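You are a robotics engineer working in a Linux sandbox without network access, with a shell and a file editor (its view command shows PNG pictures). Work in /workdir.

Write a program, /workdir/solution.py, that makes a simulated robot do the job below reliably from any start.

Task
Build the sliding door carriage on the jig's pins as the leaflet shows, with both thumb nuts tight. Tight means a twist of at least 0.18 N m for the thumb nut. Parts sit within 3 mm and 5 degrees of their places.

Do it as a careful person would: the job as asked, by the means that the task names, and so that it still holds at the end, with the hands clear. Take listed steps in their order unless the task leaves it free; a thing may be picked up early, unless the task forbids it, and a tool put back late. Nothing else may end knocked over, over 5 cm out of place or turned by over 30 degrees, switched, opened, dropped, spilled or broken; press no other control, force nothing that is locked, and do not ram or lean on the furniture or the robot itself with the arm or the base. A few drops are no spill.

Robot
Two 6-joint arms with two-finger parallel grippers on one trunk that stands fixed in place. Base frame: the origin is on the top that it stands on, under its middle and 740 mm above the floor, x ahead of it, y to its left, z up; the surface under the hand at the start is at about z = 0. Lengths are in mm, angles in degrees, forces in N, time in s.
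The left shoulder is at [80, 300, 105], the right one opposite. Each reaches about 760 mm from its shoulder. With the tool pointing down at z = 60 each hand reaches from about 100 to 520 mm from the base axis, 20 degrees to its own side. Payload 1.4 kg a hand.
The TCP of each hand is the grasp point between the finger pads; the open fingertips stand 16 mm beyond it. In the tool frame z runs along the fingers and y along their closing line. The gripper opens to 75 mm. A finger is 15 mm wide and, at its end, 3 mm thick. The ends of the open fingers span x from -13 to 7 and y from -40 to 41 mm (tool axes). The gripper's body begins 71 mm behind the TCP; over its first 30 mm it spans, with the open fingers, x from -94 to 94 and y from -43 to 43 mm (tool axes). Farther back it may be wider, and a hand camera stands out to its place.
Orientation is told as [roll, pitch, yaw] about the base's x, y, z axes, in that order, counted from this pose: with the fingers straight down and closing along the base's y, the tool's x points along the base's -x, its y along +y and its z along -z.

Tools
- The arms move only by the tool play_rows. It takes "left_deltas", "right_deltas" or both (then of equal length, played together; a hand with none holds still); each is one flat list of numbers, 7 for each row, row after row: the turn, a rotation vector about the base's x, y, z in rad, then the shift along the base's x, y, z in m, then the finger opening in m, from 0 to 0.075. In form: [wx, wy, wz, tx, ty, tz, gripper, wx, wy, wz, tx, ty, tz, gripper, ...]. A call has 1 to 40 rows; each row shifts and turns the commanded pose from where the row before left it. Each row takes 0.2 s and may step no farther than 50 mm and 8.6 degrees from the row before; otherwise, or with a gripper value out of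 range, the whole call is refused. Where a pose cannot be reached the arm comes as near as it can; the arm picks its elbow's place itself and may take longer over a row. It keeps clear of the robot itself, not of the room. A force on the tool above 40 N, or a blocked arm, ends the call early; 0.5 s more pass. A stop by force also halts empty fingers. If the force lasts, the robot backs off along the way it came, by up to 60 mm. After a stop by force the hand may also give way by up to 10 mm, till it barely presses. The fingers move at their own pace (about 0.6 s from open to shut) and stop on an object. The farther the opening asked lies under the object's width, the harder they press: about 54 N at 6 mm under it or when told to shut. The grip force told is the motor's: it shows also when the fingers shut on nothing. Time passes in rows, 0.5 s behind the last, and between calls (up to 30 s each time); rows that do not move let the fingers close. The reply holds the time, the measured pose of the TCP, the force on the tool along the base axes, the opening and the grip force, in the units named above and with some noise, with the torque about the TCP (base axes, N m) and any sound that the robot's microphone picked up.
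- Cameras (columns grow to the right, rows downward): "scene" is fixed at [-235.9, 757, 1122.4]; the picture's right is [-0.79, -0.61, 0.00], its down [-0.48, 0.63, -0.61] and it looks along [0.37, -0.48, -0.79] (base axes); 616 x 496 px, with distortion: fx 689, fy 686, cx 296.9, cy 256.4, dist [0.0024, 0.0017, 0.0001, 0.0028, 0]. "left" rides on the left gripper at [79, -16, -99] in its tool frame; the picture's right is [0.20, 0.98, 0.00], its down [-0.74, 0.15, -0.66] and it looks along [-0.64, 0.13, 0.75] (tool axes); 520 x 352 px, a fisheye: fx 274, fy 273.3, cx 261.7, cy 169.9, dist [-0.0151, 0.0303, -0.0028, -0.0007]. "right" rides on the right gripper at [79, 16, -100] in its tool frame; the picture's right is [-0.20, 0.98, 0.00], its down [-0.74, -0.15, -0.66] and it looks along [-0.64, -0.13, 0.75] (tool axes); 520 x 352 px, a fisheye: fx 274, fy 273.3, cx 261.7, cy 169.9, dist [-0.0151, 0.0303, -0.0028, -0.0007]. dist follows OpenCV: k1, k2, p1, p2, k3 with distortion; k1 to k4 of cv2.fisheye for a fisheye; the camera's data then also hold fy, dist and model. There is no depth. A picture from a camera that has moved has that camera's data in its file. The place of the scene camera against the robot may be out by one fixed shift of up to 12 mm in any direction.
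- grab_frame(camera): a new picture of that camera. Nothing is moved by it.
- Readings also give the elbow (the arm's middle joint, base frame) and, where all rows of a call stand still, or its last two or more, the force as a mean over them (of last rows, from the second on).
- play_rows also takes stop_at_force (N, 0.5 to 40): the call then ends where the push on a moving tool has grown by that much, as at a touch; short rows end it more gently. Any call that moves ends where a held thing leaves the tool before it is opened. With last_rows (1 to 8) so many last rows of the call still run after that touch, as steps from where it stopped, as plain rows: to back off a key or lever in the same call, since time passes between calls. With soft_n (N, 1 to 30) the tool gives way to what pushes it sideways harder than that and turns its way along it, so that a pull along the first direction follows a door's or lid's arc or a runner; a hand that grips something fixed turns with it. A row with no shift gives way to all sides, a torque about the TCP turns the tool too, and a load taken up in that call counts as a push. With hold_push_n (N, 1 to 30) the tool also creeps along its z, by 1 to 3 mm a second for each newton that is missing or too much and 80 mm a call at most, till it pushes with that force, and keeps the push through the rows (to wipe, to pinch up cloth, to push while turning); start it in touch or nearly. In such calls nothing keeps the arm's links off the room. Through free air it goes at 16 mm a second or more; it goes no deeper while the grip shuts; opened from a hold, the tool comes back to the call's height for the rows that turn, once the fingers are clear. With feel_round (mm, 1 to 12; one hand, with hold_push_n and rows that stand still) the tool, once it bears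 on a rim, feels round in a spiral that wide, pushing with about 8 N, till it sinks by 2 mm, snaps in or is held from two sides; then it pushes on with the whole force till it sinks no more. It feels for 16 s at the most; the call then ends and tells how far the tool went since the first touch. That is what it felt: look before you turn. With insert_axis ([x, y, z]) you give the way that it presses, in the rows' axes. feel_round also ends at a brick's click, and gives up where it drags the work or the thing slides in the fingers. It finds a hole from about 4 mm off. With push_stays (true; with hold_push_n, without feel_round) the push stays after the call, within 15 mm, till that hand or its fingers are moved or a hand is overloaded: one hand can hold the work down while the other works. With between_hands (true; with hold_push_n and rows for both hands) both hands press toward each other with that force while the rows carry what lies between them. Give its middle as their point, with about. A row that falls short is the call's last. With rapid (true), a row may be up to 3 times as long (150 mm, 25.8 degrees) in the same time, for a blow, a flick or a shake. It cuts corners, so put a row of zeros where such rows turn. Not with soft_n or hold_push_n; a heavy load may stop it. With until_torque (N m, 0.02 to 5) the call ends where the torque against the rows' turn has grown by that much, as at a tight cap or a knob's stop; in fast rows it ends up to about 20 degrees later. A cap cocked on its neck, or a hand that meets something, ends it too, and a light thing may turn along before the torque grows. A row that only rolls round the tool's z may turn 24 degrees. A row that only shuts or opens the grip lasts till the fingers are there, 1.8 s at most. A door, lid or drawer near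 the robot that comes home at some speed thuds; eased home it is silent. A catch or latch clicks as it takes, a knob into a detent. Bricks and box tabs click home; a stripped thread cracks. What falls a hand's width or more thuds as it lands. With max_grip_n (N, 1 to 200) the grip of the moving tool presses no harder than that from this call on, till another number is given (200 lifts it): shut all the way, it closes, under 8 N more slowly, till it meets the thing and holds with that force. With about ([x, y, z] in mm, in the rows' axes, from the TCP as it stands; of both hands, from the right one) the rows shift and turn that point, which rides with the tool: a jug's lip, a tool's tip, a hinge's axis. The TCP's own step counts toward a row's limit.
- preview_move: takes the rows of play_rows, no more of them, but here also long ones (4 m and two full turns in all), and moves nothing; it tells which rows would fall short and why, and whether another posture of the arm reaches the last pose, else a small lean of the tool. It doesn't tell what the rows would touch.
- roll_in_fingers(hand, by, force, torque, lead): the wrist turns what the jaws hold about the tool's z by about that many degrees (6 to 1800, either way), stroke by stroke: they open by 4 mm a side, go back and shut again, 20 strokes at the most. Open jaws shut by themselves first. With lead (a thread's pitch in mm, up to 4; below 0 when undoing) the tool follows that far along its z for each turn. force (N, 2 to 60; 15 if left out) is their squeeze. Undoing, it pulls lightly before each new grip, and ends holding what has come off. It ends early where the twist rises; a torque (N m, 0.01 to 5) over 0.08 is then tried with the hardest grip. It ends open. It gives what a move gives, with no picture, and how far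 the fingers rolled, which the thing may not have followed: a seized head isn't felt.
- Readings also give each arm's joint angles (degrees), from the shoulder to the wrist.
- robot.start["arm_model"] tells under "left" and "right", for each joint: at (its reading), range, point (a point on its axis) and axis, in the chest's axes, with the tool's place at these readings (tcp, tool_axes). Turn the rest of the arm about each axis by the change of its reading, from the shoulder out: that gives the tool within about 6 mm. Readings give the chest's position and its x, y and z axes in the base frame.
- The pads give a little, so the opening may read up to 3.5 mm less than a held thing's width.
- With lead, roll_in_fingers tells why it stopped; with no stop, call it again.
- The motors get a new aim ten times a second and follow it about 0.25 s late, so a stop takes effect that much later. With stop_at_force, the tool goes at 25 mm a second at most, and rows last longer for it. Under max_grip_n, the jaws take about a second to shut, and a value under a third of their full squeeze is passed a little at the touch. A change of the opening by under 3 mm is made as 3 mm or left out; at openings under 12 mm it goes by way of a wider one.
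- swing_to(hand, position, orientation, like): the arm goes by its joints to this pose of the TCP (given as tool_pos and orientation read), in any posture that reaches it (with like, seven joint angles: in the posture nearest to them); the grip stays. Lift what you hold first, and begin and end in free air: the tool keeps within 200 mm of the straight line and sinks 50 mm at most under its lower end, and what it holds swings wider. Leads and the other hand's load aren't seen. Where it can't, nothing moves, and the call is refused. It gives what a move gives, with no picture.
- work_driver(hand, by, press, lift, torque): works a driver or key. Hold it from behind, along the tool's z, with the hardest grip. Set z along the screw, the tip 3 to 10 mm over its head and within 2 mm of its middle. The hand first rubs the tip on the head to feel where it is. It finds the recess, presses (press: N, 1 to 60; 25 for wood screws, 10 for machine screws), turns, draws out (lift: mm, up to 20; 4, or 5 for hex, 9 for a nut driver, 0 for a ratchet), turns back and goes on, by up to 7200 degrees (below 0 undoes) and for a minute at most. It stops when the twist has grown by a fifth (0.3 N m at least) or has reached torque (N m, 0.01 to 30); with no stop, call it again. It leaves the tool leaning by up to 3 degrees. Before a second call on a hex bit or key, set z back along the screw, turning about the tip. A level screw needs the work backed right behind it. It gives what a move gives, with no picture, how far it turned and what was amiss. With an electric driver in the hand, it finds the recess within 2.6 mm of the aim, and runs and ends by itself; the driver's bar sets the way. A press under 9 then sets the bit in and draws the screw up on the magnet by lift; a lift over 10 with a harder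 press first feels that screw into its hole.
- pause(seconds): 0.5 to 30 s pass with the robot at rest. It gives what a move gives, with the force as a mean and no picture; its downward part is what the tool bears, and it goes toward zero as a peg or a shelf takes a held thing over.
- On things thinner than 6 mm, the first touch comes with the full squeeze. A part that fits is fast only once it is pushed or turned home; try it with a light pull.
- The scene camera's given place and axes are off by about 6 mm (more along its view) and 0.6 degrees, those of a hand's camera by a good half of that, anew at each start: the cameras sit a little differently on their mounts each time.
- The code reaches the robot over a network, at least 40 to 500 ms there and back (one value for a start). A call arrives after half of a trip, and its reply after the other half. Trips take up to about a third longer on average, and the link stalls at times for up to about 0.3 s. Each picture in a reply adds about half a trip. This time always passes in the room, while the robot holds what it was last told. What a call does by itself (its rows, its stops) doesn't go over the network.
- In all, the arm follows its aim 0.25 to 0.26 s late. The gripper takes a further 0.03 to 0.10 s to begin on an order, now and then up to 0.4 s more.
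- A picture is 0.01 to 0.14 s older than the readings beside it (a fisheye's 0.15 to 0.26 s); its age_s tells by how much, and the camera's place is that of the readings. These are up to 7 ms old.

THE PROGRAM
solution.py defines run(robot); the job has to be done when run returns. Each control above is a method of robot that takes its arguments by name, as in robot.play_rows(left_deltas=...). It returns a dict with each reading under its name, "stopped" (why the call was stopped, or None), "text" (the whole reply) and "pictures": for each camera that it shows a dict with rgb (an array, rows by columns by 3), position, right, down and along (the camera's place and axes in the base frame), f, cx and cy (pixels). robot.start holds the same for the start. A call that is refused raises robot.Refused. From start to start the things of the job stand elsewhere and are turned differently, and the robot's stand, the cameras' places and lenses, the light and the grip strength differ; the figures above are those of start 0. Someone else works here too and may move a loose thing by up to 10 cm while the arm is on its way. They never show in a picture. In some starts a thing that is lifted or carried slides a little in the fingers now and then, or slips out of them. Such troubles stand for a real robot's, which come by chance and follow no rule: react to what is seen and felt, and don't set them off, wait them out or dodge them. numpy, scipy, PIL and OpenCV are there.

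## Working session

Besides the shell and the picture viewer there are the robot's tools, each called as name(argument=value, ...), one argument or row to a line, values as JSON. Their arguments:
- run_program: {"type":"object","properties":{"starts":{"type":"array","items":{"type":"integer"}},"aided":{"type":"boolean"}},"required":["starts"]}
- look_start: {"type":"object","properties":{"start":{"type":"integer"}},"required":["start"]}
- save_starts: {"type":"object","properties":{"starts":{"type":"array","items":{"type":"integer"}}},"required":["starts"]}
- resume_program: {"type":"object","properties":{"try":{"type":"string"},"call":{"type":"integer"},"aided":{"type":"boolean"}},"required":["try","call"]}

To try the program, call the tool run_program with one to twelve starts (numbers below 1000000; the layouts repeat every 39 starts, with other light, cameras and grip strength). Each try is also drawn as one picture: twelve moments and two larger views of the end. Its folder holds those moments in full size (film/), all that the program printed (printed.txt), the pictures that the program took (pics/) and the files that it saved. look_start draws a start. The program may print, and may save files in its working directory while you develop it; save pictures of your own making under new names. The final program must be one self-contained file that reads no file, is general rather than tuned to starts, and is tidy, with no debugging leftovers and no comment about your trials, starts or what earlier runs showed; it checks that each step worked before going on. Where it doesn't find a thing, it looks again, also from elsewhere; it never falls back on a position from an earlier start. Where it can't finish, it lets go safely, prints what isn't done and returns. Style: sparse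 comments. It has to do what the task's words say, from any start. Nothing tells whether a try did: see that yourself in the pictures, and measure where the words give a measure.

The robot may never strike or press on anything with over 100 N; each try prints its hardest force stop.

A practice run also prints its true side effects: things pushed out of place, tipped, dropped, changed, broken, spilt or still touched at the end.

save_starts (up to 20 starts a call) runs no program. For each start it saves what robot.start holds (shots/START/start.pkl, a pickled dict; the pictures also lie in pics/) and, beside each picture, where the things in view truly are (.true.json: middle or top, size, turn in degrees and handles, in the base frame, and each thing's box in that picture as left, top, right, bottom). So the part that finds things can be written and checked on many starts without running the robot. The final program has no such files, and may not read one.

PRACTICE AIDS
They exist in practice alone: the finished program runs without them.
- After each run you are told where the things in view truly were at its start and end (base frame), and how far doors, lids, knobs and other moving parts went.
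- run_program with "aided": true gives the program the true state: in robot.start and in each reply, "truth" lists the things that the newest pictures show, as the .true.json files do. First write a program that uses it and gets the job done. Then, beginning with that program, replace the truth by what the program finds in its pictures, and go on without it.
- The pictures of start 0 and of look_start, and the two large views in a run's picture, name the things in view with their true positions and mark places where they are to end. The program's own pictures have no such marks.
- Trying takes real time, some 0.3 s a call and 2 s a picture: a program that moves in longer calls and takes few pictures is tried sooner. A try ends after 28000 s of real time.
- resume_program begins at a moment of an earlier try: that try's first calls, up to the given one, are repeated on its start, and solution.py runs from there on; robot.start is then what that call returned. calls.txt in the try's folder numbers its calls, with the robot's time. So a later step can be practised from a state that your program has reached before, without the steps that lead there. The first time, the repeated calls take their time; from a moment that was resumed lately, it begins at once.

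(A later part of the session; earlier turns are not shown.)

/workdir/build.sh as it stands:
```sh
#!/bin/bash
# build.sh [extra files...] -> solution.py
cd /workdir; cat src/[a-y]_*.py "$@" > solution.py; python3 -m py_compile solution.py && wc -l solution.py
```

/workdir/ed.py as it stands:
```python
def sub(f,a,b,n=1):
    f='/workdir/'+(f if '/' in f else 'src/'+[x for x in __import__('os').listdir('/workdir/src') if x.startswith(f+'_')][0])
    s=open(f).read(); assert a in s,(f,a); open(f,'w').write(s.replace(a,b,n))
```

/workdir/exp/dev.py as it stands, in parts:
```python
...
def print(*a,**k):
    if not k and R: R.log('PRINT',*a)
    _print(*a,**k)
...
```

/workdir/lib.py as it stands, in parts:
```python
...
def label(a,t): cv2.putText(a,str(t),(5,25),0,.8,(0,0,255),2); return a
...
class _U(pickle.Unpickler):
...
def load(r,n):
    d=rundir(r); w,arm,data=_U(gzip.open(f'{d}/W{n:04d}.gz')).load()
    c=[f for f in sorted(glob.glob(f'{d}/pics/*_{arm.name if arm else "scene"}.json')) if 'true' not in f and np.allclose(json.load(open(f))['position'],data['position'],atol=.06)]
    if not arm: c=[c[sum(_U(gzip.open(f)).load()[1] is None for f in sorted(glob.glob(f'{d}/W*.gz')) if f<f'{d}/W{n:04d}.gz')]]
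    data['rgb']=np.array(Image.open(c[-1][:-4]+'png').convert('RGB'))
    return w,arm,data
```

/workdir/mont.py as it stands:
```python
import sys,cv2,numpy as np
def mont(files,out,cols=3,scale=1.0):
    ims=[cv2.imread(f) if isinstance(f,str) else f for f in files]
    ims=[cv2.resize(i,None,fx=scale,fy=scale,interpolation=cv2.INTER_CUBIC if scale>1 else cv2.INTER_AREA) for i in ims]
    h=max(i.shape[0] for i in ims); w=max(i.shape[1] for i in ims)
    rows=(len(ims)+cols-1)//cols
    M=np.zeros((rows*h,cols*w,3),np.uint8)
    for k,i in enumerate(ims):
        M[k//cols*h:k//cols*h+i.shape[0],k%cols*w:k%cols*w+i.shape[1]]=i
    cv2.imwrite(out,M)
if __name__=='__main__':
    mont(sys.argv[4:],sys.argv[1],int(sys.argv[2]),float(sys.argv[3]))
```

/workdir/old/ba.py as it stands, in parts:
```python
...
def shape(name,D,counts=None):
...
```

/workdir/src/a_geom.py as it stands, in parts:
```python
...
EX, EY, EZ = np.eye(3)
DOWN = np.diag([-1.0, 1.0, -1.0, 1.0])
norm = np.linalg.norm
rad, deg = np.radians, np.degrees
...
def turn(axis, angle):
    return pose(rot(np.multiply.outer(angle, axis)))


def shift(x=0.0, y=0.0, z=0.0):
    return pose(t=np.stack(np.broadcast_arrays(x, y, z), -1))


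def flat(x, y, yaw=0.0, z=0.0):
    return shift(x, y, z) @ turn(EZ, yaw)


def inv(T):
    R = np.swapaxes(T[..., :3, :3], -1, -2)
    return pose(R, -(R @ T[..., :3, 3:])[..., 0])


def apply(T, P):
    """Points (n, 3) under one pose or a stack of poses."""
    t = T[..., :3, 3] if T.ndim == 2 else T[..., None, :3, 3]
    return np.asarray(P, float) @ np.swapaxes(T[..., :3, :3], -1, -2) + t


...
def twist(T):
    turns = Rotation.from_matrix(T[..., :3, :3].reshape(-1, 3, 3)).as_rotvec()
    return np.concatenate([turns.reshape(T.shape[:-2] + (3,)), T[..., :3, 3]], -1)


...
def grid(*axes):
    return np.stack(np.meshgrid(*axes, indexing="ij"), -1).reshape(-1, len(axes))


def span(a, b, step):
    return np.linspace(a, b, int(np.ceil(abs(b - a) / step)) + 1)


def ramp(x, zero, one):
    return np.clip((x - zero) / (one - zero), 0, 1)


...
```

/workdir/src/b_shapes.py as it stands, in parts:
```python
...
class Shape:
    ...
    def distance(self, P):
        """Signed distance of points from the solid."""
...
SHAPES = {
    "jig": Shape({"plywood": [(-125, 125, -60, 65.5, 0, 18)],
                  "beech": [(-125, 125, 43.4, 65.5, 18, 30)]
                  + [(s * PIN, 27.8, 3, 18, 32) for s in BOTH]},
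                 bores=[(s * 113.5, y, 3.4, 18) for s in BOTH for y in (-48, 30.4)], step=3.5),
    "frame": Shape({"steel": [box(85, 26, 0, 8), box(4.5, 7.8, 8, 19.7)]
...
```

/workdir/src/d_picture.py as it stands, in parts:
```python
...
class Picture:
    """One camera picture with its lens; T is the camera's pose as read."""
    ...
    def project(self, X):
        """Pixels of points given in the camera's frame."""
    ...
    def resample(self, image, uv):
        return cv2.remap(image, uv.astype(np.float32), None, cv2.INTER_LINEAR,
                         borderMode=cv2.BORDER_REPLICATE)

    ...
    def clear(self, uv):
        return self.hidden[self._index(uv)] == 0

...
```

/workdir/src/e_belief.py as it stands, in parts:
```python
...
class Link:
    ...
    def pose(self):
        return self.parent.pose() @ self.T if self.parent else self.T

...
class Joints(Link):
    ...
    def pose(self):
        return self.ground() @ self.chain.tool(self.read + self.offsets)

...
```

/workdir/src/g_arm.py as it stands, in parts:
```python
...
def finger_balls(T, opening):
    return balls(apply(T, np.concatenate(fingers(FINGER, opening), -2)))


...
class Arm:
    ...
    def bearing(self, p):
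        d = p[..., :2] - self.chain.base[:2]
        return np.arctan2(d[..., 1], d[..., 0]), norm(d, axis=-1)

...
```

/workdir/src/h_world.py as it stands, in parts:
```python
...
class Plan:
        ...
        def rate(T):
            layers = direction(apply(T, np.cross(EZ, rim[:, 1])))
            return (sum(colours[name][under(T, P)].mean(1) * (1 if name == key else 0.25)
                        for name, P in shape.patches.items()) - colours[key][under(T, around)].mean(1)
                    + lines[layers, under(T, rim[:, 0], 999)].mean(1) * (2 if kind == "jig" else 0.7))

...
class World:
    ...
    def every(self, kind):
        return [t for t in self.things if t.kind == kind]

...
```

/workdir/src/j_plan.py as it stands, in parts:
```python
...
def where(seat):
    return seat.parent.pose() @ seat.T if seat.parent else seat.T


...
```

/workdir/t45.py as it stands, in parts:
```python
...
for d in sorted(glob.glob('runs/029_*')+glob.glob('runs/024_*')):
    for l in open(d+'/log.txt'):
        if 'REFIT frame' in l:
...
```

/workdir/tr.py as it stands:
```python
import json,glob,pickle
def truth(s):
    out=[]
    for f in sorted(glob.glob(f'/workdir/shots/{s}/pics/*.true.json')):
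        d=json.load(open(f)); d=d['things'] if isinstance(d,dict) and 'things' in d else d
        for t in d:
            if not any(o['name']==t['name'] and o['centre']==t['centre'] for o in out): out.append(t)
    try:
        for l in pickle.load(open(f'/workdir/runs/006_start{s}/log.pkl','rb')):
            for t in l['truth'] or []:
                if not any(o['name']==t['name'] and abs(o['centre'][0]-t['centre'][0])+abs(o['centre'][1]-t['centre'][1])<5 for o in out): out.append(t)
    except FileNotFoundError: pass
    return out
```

```bash
cd /workdir && python3 - <<'E'
from ed import sub
sub('j','''    return sum(1.5 * ramp(norm(twist(inv(failed) @ G) * [30, 30, 30, 1, 1, 1], axis=-1), 30, 0)''','''    return sum(1.5 * ramp(norm(twist(inv(failed) @ G) * [30, 30, 30, 1, 1, 1], axis=-1), 30, 0)''')
sub('j','''    return G, widths, costs + 3 * (SHAPES[kind].distance(finger_balls(shift(z=-1) @ G, widths + 2)[..., :3]).min(1) < 0)''',
'''    rubs = SHAPES[kind].distance(finger_balls(shift(z=-1) @ G, widths + 2)[..., :3]).min(1) < 0
    return G, widths, costs + 3 * rubs''')
sub('j','''            G = flat(x, y, rad(angle + flip), (tip + shape.height) / 2) @ turn(EY, rad(tilt)) @ DOWN @ shift(1, 0, depth - 16)''',
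'''            G = flat(x, y, rad(angle + flip), (tip + shape.height) / 2) @ turn(EY, rad(tilt))
            G = G @ DOWN @ shift(1, 0, depth - 16)''')
sub('j','''                T = shift(*top) @ turn(EZ, arm.bearing(top)[0]) @ shift(beyond) @ turn(EY, -tilt) @ turn(EZ, roll) @ DOWN
''','''                T = spot @ shift(beyond) @ turn(EY, -tilt) @ turn(EZ, roll) @ DOWN
''')
sub('j','''            for beyond, tilt, roll in grid(''','''            spot = shift(*top) @ turn(EZ, arm.bearing(top)[0])
            for beyond, tilt, roll in grid(''')
sub('j','''                options += [((b - a) / (1 + 0.3 * costs[g]) * (1.2 - 0.2 * (arm in self.parked)), arm, T[a + 1:b - 1, g])
                            for a, b in ends if b - a > 6]''','''                merit = (1.2 - 0.2 * (arm in self.parked)) / (1 + 0.3 * costs[g])
                options += [((b - a) * merit, arm, T[a + 1:b - 1, g]) for a, b in ends if b - a > 6]''')
sub('k','''        cost, opening = self.rate(arm, shift(z=3) @ where(seat) @ turns @ inv(thing.T), arm.width + 1, free - 3, [thing])
''','''        holds = shift(z=3) @ where(seat) @ turns @ inv(thing.T)
        cost, opening = self.rate(arm, holds, arm.width + 1, free - 3, [thing])
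''')
sub('k','''        self.undone = [''','''        self.faults = Trouble, robot.Refused, ValueError
        self.undone = [''')
sub('k','with suppress(Trouble, self.robot.Refused):','with suppress(*self.faults):',9)
sub('k','except (Trouble, self.robot.Refused) as trouble:','except self.faults as trouble:')
E
./build.sh; awk 'length>120{print FILENAME": "FNR": "length}' src/*.py
cat > t46.py <<'E'
from lib import *
import re
best={}
for d in sorted(glob.glob('runs/02[0-49]_*')+glob.glob('runs/030_*')):
    lay=int(d.split('start')[1])%39
    for l in open(d+'/log.txt'):
        m=re.match(r'\s*(\d+) .* look [lr] .*lea:(0\.9[4-9])',l)
        if m: best.setdefault(lay,[]).append((d[5:],int(m[1])))
P=grid(span(302,0,1.5),span(-210,210,1.5),[0])[:,[1,0,2]]; H,W=len(span(302,0,1.5)),len(span(-210,210,1.5))
out={}
from lib import _U
for lay,c in sorted(best.items()):
    sc=[]
    for r,n in c[::max(1,len(c)//14)]:
        try: w,arm,data=_U(gzip.open(f'runs/{r}/W{n:04d}.gz')).load()
        except Exception: continue
        L=w.every('leaflet')[0]; X=apply(inv(arm.camera.pose())@L.pose(),grid([90,150,200],[20,60,100],[0])); uv=arm.lens.project(X)
        if arm.lens.clear(uv).all(): sc.append((norm(uv[0]-uv[-1])*norm(uv[2]-uv[-3]),r,n))
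    if not sc: print(lay,'none'); continue
    _,r,n=max(sc); w,arm,data=load(r,n); p=Picture(data); L=w.every('leaflet')[0]
    uv=p.project(apply(inv(arm.camera.pose())@L.pose(),grid(span(125,0,1),span(40,210,1),[0])[:,[1,0,2]])).reshape(126,171,2)
    out[lay]=label(p.resample(p.rgb,uv)[...,::-1].astype(np.uint8).copy(),lay)
A=list(out.values()); A+=[A[0]*0]*(-len(A)%8)
cv2.imwrite('v/m.png',np.vstack([np.hstack(A[i:i+8]) for i in range(0,len(A),8)]))
E
export OMP_NUM_THREADS=1 OPENBLAS_NUM_THREADS=1; timeout 550 python3 t46.py
```

```text
2081 solution.pyTraceback (most recent call last):
  File "/workdir/t46.py", line 6, in <module>
    for l in open(d+'/log.txt'):
             ~~~~^^^^^^^^^^^^^^
FileNotFoundError: [Errno 2] No such file or directory: 'runs/021_start37/log.txt'
```

View /workdir/v/m.png

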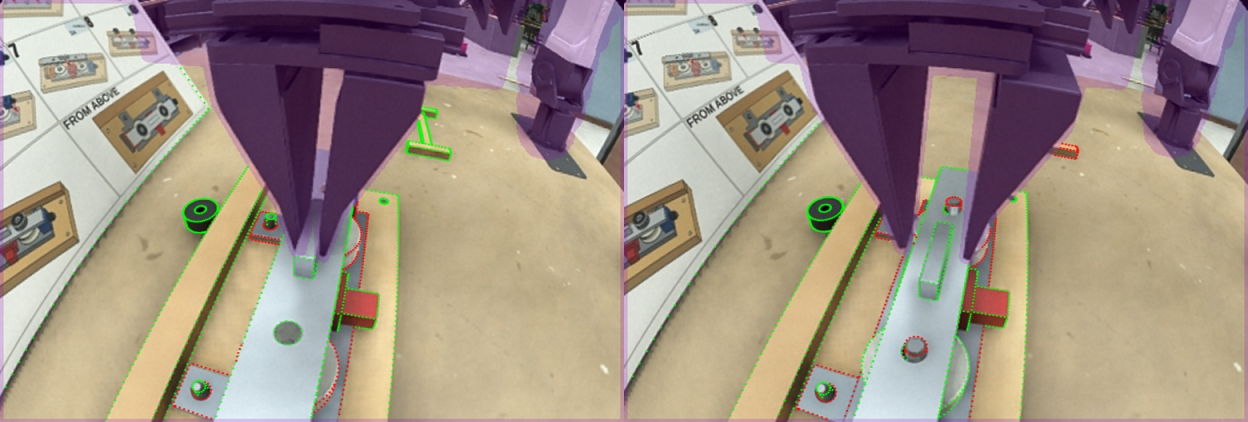

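```bash
cd /workdir && sed -i "s/runs\/02\[0-49\]_\*/runs\/02[02349]_*/" t46.py; export OMP_NUM_THREADS=1 OPENBLAS_NUM_THREADS=1; timeout 550 python3 t46.py
```

```text
14 none
26 none
35 none
```

View /workdir/v/m.png

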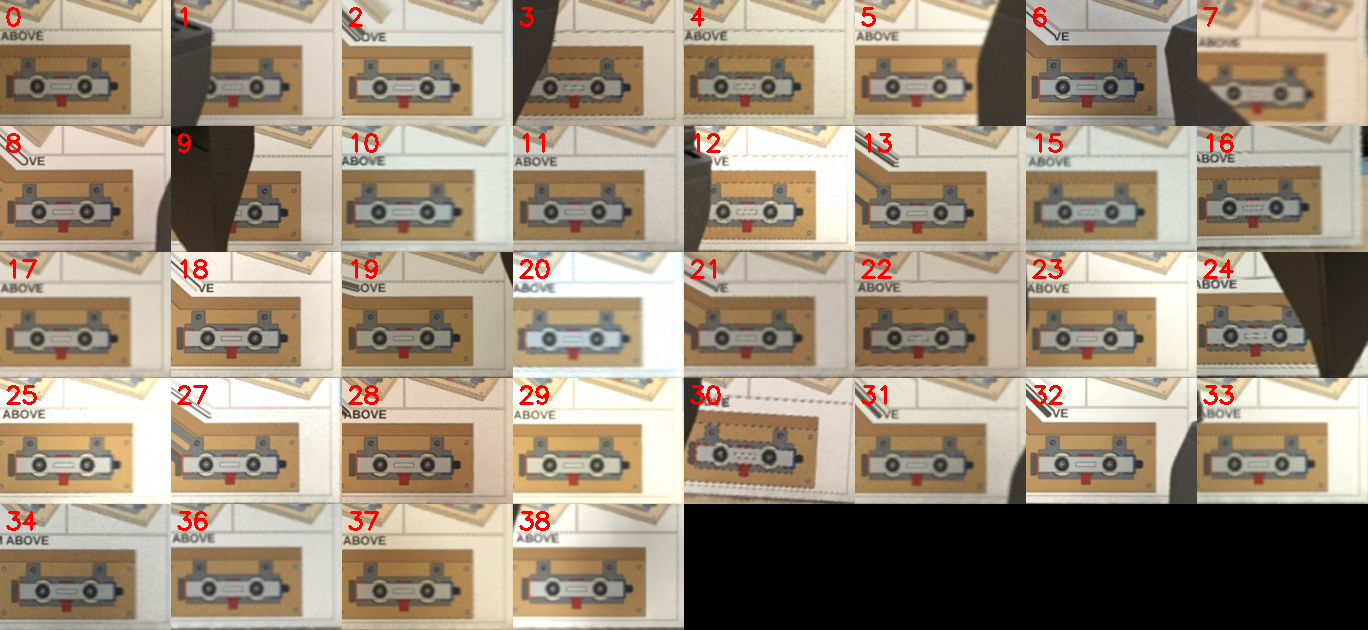

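```bash
cd /workdir && ./build.sh exp/dev.py
```

```text
2193 solution.py
```

run_program(
  starts=[481,493,494,495,498,503,505,506],
)

```text
start 481: the program ran to its end; ended at 1472 s after 1008 calls; force stops 0; side effects: none; picture: runs/031_start481/film.png
truly, at the start (base frame, mm): carriage frame middle [280.0, 182.0, 22.0], turned 89.0 degrees; axle bush middle [516.0, 451.0, 10.0], turned 16.0 degrees; grooved door wheel middle [378.0, 229.0, 8.0], turned -122.0 degrees; axle bush middle [263.0, -328.0, 10.0], turned 119.0 degrees; grooved door wheel middle [595.0, -231.0, 8.0], turned 25.0 degrees; anti-jump block middle [359.0, -220.0, 9.0], turned 80.0 degrees; end buffer middle [519.0, -243.0, 9.0], turned -48.0 degrees; track wiper middle [466.0, 286.0, 9.0], turned -7.0 degrees; cover bar middle [216.0, -141.0, 9.0], turned 59.0 degrees; thumb nut middle [131.0, 136.0, 8.0], turned -132.0 degrees; thumb nut middle [495.0, 122.0, 8.0], turned 49.0 degrees; leaflet middle [664.0, 61.0, 133.0], turned -100.0 degrees
truly, at the end (base frame, mm): carriage frame middle [382.0, 71.0, 40.0], turned -90.0 degrees; grooved door wheel middle [370.0, 114.0, 36.0], turned 149.0 degrees; grooved door wheel middle [369.0, 29.0, 36.0], turned 55.0 degrees; anti-jump block middle [361.0, 71.0, 35.0], turned -90.0 degrees; end buffer middle [369.0, -15.0, 35.0], turned -90.0 degrees; track wiper middle [371.0, 154.0, 35.0], turned -91.0 degrees; cover bar middle [370.0, 70.0, 53.0], turned 89.0 degrees; thumb nut middle [370.0, 114.0, 58.0], turned -79.0 degrees; thumb nut middle [370.0, 28.0, 58.0], turned -11.0 degrees

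start 493: the program ran to its end; ended at 1420 s after 1046 calls; force stops 0; side effects: none; picture: runs/031_start493/film.png
truly, at the start (base frame, mm): carriage frame middle [201.0, -178.0, 22.0], turned -69.0 degrees; axle bush middle [234.0, 181.0, 10.0], turned -110.0 degrees; grooved door wheel middle [159.0, 142.0, 8.0], turned 169.0 degrees; axle bush middle [608.0, 88.0, 10.0], turned -179.0 degrees; grooved door wheel middle [653.0, -179.0, 8.0], turned 125.0 degrees; anti-jump block middle [509.0, 110.0, 9.0], turned -92.0 degrees; end buffer middle [378.0, -112.0, 9.0], turned -154.0 degrees; track wiper middle [-159.0, 45.0, 9.0], turned -131.0 degrees; cover bar middle [517.0, -54.0, 15.0], turned -142.0 degrees; thumb nut middle [138.0, 62.0, 8.0], turned -167.0 degrees; thumb nut middle [387.0, 2.0, 8.0], turned -54.0 degrees; leaflet middle [417.0, 358.0, 133.0], turned 1.0 degrees
truly, at the end (base frame, mm): carriage frame middle [330.0, 82.0, 40.0], turned 0.0 degrees; grooved door wheel middle [373.0, 70.0, 36.0], turned -117.0 degrees; grooved door wheel middle [287.0, 71.0, 36.0], turned 154.0 degrees; anti-jump block middle [330.0, 61.0, 35.0], turned 0.0 degrees; end buffer middle [415.0, 69.0, 35.0], turned 0.0 degrees; track wiper middle [247.0, 71.0, 35.0], turned 0.0 degrees; cover bar middle [330.0, 70.0, 53.0], turned 179.0 degrees; thumb nut middle [287.0, 70.0, 58.0], turned -168.0 degrees; thumb nut middle [373.0, 70.0, 58.0], turned -10.0 degrees; leaflet middle [417.0, 358.0, 133.0], turned 1.0 degrees

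start 494: the program ran to its end; ended at 1374 s after 986 calls; force stops 0; side effects: none; picture: runs/031_start494/film.png
truly, at the start (base frame, mm): carriage frame middle [191.0, 419.0, 22.0], turned -11.0 degrees; axle bush middle [425.0, 22.0, 10.0], turned -53.0 degrees; grooved door wheel middle [98.0, 84.0, 8.0], turned -172.0 degrees; axle bush middle [352.0, -177.0, 10.0], turned -43.0 degrees; grooved door wheel middle [189.0, 26.0, 8.0], turned 154.0 degrees; anti-jump block middle [377.0, -351.0, 9.0], turned 160.0 degrees; end buffer middle [444.0, -179.0, 9.0], turned -131.0 degrees; track wiper middle [483.0, 316.0, 9.0], turned 61.0 degrees; cover bar middle [252.0, -272.0, 19.0], turned -170.0 degrees; thumb nut middle [293.0, 126.0, 8.0], turned 92.0 degrees; thumb nut middle [476.0, -433.0, 8.0], turned -168.0 degrees; leaflet middle [617.0, 51.0, 133.0], turned -95.0 degrees; taped screw carton middle [700.0, 510.0, 30.0], turned -84.0 degrees
truly, at the end (base frame, mm): carriage frame middle [332.0, -29.0, 40.0], turned -90.0 degrees; grooved door wheel middle [320.0, 14.0, 36.0], turned -159.0 degrees; grooved door wheel middle [320.0, -72.0, 36.0], turned 122.0 degrees; anti-jump block middle [311.0, -29.0, 35.0], turned -91.0 degrees; end buffer middle [319.0, -115.0, 35.0], turned -91.0 degrees; track wiper middle [320.0, 54.0, 35.0], turned -91.0 degrees; cover bar middle [320.0, -29.0, 53.0], turned 89.0 degrees; thumb nut middle [320.0, 14.0, 58.0], turned 19.0 degrees; thumb nut middle [320.0, -72.0, 58.0], turned -127.0 degrees

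start 495: the program ran to its end; ended at 1437 s after 1071 calls; force stops 0; side effects: none; picture: runs/031_start495/film.png
truly, at the start (base frame, mm): carriage frame middle [296.0, 492.0, 28.0], turned 90.0 degrees; axle bush middle [229.0, 207.0, 10.0], turned -105.0 degrees; grooved door wheel middle [449.0, 323.0, 8.0], turned 2.0 degrees; axle bush middle [488.0, 27.0, 10.0], turned -100.0 degrees; grooved door wheel middle [458.0, -145.0, 8.0], turned 64.0 degrees; anti-jump block middle [292.0, 17.0, 9.0], turned 20.0 degrees; end buffer middle [344.0, -384.0, 9.0], turned -62.0 degrees; track wiper middle [160.0, 296.0, 9.0], turned -122.0 degrees; cover bar middle [219.0, -378.0, 9.0], turned 118.0 degrees; thumb nut middle [471.0, 492.0, 8.0], turned -133.0 degrees; thumb nut middle [492.0, -322.0, 8.0], turned -150.0 degrees; leaflet middle [664.0, 129.0, 133.0], turned -102.0 degrees
truly, at the end (base frame, mm): carriage frame middle [382.0, 71.0, 40.0], turned -90.0 degrees; grooved door wheel middle [370.0, 114.0, 36.0], turned -43.0 degrees; grooved door wheel middle [369.0, 28.0, 36.0], turned 95.0 degrees; anti-jump block middle [361.0, 71.0, 35.0], turned -90.0 degrees; end buffer middle [370.0, -15.0, 35.0], turned -91.0 degrees; track wiper middle [370.0, 154.0, 35.0], turned -90.0 degrees; cover bar middle [370.0, 71.0, 53.0], turned 89.0 degrees; thumb nut middle [370.0, 114.0, 58.0], turned 109.0 degrees; thumb nut middle [370.0, 28.0, 58.0], turned -33.0 degrees
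Mishap while fitting the wiper: the left arm was stopped: stopped in row 6 (left hand): the held thing left the tool; the commanded pose is now the measured one

start 498: the program ran to its end; ended at 1845 s after 1244 calls; force stops 0; side effects: none; picture: runs/031_start498/film.png
truly, at the start (base frame, mm): carriage frame middle [240.0, 362.0, 27.0], turned 13.0 degrees; axle bush middle [196.0, -18.0, 10.0], turned 4.0 degrees; grooved door wheel middle [349.0, 137.0, 8.0], turned 93.0 degrees; axle bush middle [456.0, -124.0, 10.0], turned 159.0 degrees; grooved door wheel middle [406.0, -223.0, 8.0], turned -94.0 degrees; anti-jump block middle [344.0, -361.0, 9.0], turned -31.0 degrees; end buffer middle [529.0, -326.0, 9.0], turned 74.0 degrees; track wiper middle [411.0, 257.0, 9.0], turned 89.0 degrees; cover bar middle [293.0, -136.0, 9.0], turned 115.0 degrees; thumb nut middle [163.0, 67.0, 8.0], turned 129.0 degrees; thumb nut middle [503.0, 41.0, 8.0], turned -97.0 degrees; leaflet middle [646.0, 27.0, 133.0], turned -88.0 degrees; taped screw carton middle [750.0, 510.0, 30.0], turned -84.0 degrees
truly, at the end (base frame, mm): carriage frame middle [382.0, -29.0, 40.0], turned -90.0 degrees; grooved door wheel middle [370.0, 14.0, 36.0], turned 17.0 degrees; grooved door wheel middle [369.0, -72.0, 36.0], turned -80.0 degrees; anti-jump block middle [361.0, -29.0, 35.0], turned -90.0 degrees; track wiper middle [371.0, 54.0, 35.0], turned -91.0 degrees; cover bar middle [370.0, -29.0, 53.0], turned 89.0 degrees; thumb nut middle [370.0, -72.0, 58.0], turned 50.0 degrees; thumb nut middle [370.0, 14.0, 58.0], turned 54.0 degrees

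start 503: the program ran to its end; ended at 1554 s after 969 calls; force stops 0; side effects: none; picture: runs/031_start503/film.png
truly, at the start (base frame, mm): carriage frame middle [300.0, 270.0, 32.0], turned -90.0 degrees; axle bush middle [195.0, 21.0, 10.0], turned -27.0 degrees; grooved door wheel middle [255.0, 125.0, 8.0], turned -55.0 degrees; axle bush middle [404.0, -253.0, 10.0], turned -41.0 degrees; grooved door wheel middle [122.0, -153.0, 8.0], turned 6.0 degrees; anti-jump block middle [423.0, -408.0, 9.0], turned -154.0 degrees; end buffer middle [198.0, -100.0, 9.0], turned 77.0 degrees; track wiper middle [493.0, 121.0, 9.0], turned 28.0 degrees; cover bar middle [191.0, -419.0, 9.0], turned -3.0 degrees; thumb nut middle [563.0, 152.0, 8.0], turned 88.0 degrees; thumb nut middle [288.0, -80.0, 8.0], turned -159.0 degrees; leaflet middle [640.0, -109.0, 133.0], turned -93.0 degrees
truly, at the end (base frame, mm): carriage frame middle [382.0, -29.0, 40.0], turned -90.0 degrees; grooved door wheel middle [371.0, 14.0, 36.0], turned -73.0 degrees; grooved door wheel middle [369.0, -72.0, 36.0], turned 34.0 degrees; anti-jump block middle [361.0, -29.0, 35.0], turned -91.0 degrees; end buffer middle [369.0, -114.0, 35.0], turned -91.0 degrees; track wiper middle [371.0, 54.0, 35.0], turned -91.0 degrees; cover bar middle [370.0, -29.0, 53.0], turned 89.0 degrees; thumb nut middle [370.0, 14.0, 58.0], turned 94.0 degrees; thumb nut middle [370.0, -72.0, 58.0], turned 143.0 degrees

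start 505: the program ran to its end; ended at 1234 s after 979 calls; force stops 0; side effects: none; picture: runs/031_start505/film.png
truly, at the start (base frame, mm): carriage frame middle [156.0, 611.0, 22.0], turned 43.0 degrees; axle bush middle [321.0, 428.0, 10.0], turned -67.0 degrees; grooved door wheel middle [410.0, 480.0, 8.0], turned 167.0 degrees; axle bush middle [147.0, 255.0, 10.0], turned 91.0 degrees; grooved door wheel middle [275.0, 91.0, 8.0], turned 47.0 degrees; anti-jump block middle [200.0, 62.0, 9.0], turned -157.0 degrees; end buffer middle [393.0, 123.0, 9.0], turned -94.0 degrees; track wiper middle [495.0, 573.0, 9.0], turned 4.0 degrees; cover bar middle [463.0, 34.0, 9.0], turned -95.0 degrees; thumb nut middle [247.0, 287.0, 8.0], turned 171.0 degrees; thumb nut middle [589.0, -1.0, 8.0], turned 45.0 degrees; leaflet middle [630.0, 314.0, 133.0], turned -89.0 degrees
truly, at the end (base frame, mm): carriage frame middle [382.0, 271.0, 40.0], turned -90.0 degrees; grooved door wheel middle [369.0, 228.0, 36.0], turned 75.0 degrees; grooved door wheel middle [371.0, 314.0, 36.0], turned 150.0 degrees; anti-jump block middle [361.0, 271.0, 35.0], turned -91.0 degrees; end buffer middle [369.0, 185.0, 35.0], turned -91.0 degrees; track wiper middle [371.0, 354.0, 35.0], turned -91.0 degrees; cover bar middle [370.0, 271.0, 53.0], turned -91.0 degrees; thumb nut middle [370.0, 228.0, 58.0], turned 123.0 degrees; thumb nut middle [370.0, 314.0, 58.0], turned 58.0 degrees

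start 506: the program ran to its end; ended at 1043 s after 776 calls; force stops 0; side effects: none; picture: runs/031_start506/film.png
truly, at the start (base frame, mm): carriage frame middle [427.0, 87.0, 22.0], turned 101.0 degrees; axle bush middle [702.0, 125.0, 10.0], turned -135.0 degrees; grooved door wheel middle [761.0, -47.0, 8.0], turned -102.0 degrees; axle bush middle [212.0, -38.0, 10.0], turned -82.0 degrees; grooved door wheel middle [329.0, 87.0, 8.0], turned 21.0 degrees; anti-jump block middle [113.0, -128.0, 9.0], turned 45.0 degrees; end buffer middle [14.0, -92.0, 9.0], turned 179.0 degrees; track wiper middle [516.0, -185.0, 9.0], turned -133.0 degrees; cover bar middle [192.0, 178.0, 9.0], turned -11.0 degrees; thumb nut middle [564.0, -108.0, 8.0], turned -76.0 degrees; thumb nut middle [204.0, -229.0, 8.0], turned -109.0 degrees; leaflet middle [454.0, -364.0, 133.0], turned -177.0 degrees
truly, at the end (base frame, mm): carriage frame middle [370.0, -82.0, 40.0], turned -180.0 degrees; axle bush middle [414.0, -70.0, 36.0], turned -162.0 degrees; grooved door wheel middle [414.0, -70.0, 36.0], turned -114.0 degrees; axle bush middle [327.0, -70.0, 36.0], turned -97.0 degrees; grooved door wheel middle [327.0, -69.0, 36.0], turned -24.0 degrees; anti-jump block middle [370.0, -61.0, 35.0], turned 180.0 degrees; end buffer middle [-25.0, -181.0, 9.0], turned -171.0 degrees; track wiper middle [454.0, -70.0, 35.0], turned 180.0 degrees; cover bar middle [192.0, 178.0, 9.0], turned -11.0 degrees; thumb nut middle [564.0, -108.0, 8.0], turned -76.0 degrees; thumb nut middle [204.0, -229.0, 8.0], turned -109.0 degrees; leaflet middle [454.0, -364.0, 133.0], turned -177.0 degrees
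Mishap while fitting the buffer: the left arm was stopped: out of reach
Mishap while fitting the buffer: the right arm was stopped: out of reach
Mishap while fitting the buffer: no clear way for the right arm
Mishap while fitting the buffer: the right arm was stopped: out of reach
Mishap while fitting the buffer: no clear way for the right arm
Mishap while fitting the buffer: it is not found within reach
Mishap while fitting the buffer: the left arm was stopped: out of reach
Mishap while fitting the buffer: the right arm was stopped: out of reach
Stopped (too many mishaps). Not done: fitting the buffer, fitting the bar, fitting the nut, tightening the nuts.
```

```bash
cd /workdir; grep "PUT\|TIGHT" runs/031_start498/log.txt | cut -c1-100 | tail -12; awk '/CHECKPOINT buffer/{f=1} f' runs/031_start506/log.txt | grep -v "look\|    at" | cut -c1-230 | head -70; grep -n "plant buffer\|forget buffer" runs/031_start506/log.txt | head
```

```text
 454   679   50 PUT bush [-42.65  -0.12   7.95] tilt 0.3 yaw -135.0
 494   728   56 PUT wheel [43.18 -0.11 10.13] tilt 0.2 yaw 105.0
 545   791   59 PUT wheel [-42.91   0.29  10.07] tilt 0.0 yaw 15.0
 596   853   62 PUT block [-0.26  0.16  7.75] tilt 0.1 yaw -0.3
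 650   923   64 PUT wiper [-76.87  -0.     7.83] tilt 0.1 yaw -0.3
 706   995   67 PUT buffer [76.76  0.13  8.05] tilt 0.1 yaw 0.4
 751  1055   69 PUT bar [-0.3   0.33 27.06] tilt 0.1 yaw -0.1
 792  1100   73 PUT nut [42.94  0.52 38.26] tilt 0.1 yaw 45.0
 836  1163   76 PUT nut [-42.36  -0.04  38.27] tilt 0.1 yaw -90.0
1029  1482   83 TIGHT [array([43.16, -0.13, 31.  ]), array([-43.02,   0.26,  39.18])]
1222  1799   90 TIGHT [array([43.1 , -0.17, 31.31]), array([-43.07,   0.3 ,  31.18])]
1241  1834   94 TIGHT [array([42.87, -0.06, 31.55]), array([-43.22,   0.44,  31.5 ])]
 560   714   87 CHECKPOINT buffer
 560   714  100 plan buffer 5.26 left [ 17.5 -87.4   0.1] tilt 6 w0/75 RELAY [ 88. -73.   0.]
 565   741  101   grip 75.0 -> 74.9 [-0.2 -0.9  0.3] 0.0
 568   743  101   forget buffer [ 18. -87.   0.] 1
 568   743  102   plant buffer [ -23. -175.    0.] -171 
 568   743  102 plan buffer 1.45 left [ -23.2 -175.2    0. ] tilt 0 w34/50 seat [77.  0.  8.]
 573   747  102 plan buffer 1.39 left [ -23.1 -174.9    0. ] tilt 0 w34/50 seat [77.  0.  8.]
 579   752  103    STOP play_rows None ["left hand out of reach, approached as far as the arm can: row 2 (row 2: the arm would meet the robot's body; short by 3.0 mm and 0.0 degrees)"]
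 579   752  103 PRINT Mishap while fitting the buffer: the left arm was stopped: out of reach
 580   755  103 plan buffer 1.68 right [ -23.2 -174.7    0. ] tilt 8 w34/50 seat [77.  0.  8.]
 588   772  104 plan buffer 1.39 right [ -22.5 -174.1    0.1] tilt 8 w34/50 seat [77.  0.  8.]
 589   772  104    STOP preview_move None ["right hand would fall short: row 3, 4, 5 (row 3: the arm would meet the robot's body; short by 6.0 mm and 0.0 degrees; no clear posture reaches the last pose from here)"]
 591   774  104    STOP play_rows None ["right hand out of reach, approached as far as the arm can: row 5 (row 5: the arm would meet the robot's body; short by 16.0 mm and 0.0 degrees)"]
 591   774  104 PRINT Mishap while fitting the buffer: the right arm was stopped: out of reach
 592   776  104 plan buffer 1.49 right [ -22.5 -174.1    0.1] tilt 0 w34/50 RELAY [176. -69.   0.]
 592   776  105 PRINT Mishap while fitting the buffer: no clear way for the right arm
 593   778  105 plan buffer 2.70 right [ -22.5 -174.1    0.1] tilt 12 w34/50 seat [77.  0.  8.]
 598   782  106 plan buffer 2.63 right [ -21.9 -173.9    0.1] tilt 12 w34/50 seat [77.  0.  8.]
 599   782  106    STOP preview_move None ["right hand would fall short: row 2, 3, 4, 5 (row 2: the arm would meet the robot's body; short by 4.0 mm and 0.0 degrees; no clear posture reaches the last pose from here)"]
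 601   784  106    STOP play_rows None ["right hand out of reach, approached as far as the arm can: row 4 (row 4: the arm would meet the robot's body; short by 4.0 mm and 0.0 degrees)"]
 601   784  106 PRINT Mishap while fitting the buffer: the right arm was stopped: out of reach
 602   786  106 plan buffer 2.92 right [ -21.9 -173.9    0.1] tilt 12 w34/50 RELAY [176. -96.   0.]
 602   786  106 PRINT Mishap while fitting the buffer: no clear way for the right arm
 603   788  106   forget buffer [ -22. -174.    0.] 0
 654   860  126   SWAY [3.84 0.33]
 710   939  136   SWAY [110.63  19.02   0.09]
 723   960  139 plan buffer none
 723   960  139 PRINT Mishap while fitting the buffer: it is not found within reach
 749  1005  157   plant buffer [ -22. -175.    0.] -171 
 749  1005  157 plan buffer 1.18 left [ -22.3 -174.8    0. ] tilt 0 w34/50 seat [77.  0.  8.]
 752  1009  157   grip 50.0 -> 49.8 [ 0.3 -0.7  0.2] 0.1
 755  1010  157 plan buffer 1.11 left [ -22.4 -174.4    0. ] tilt 0 w34/50 seat [77.  0.  8.]
 761  1015  157    STOP play_rows None ["left hand out of reach, approached as far as the arm can: row 3 (row 3: the arm would meet the robot's body; short by 5.0 mm and 0.0 degrees)"]
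 761  1015  157 PRINT Mishap while fitting the buffer: the left arm was stopped: out of reach
 762  1019  158 plan buffer 1.60 right [ -22.5 -174.3    0. ] tilt 8 w34/50 seat [77.  0.  8.]
 767  1033  158   grip 50.0 -> 50.5 [0.1 0.6 0.4] 0.0
 770  1034  158 plan buffer 1.37 right [ -22.3 -173.9    0.1] tilt 8 w34/50 seat [77.  0.  8.]
 771  1034  158    STOP preview_move None ["right hand would fall short: row 3, 4, 5 (row 3: the arm would meet the robot's body; short by 8.0 mm and 0.0 degrees; no clear posture reaches the last pose from here)"]
 773  1036  158    STOP play_rows None ["right hand out of reach, approached as far as the arm can: row 5 (row 5: the arm would meet the robot's body; short by 15.0 mm and 0.0 degrees)"]
 773  1036  158 PRINT Mishap while fitting the buffer: the right arm was stopped: out of reach
 774  1038  158 PRINT Stopped (too many mishaps). Not done: fitting the buffer, fitting the bar, fitting the nut, tightening the nuts.
 776  1043  160 END pics 232
25:  61    97   24   plant buffer [ 22. -87.   0.] 178 
315: 568   743  101   forget buffer [ 18. -87.   0.] 1
316: 568   743  102   plant buffer [ -23. -175.    0.] -171 
339: 603   788  106   forget buffer [ -22. -174.    0.] 0
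374: 749  1005  157   plant buffer [ -22. -175.    0.] -171 
```

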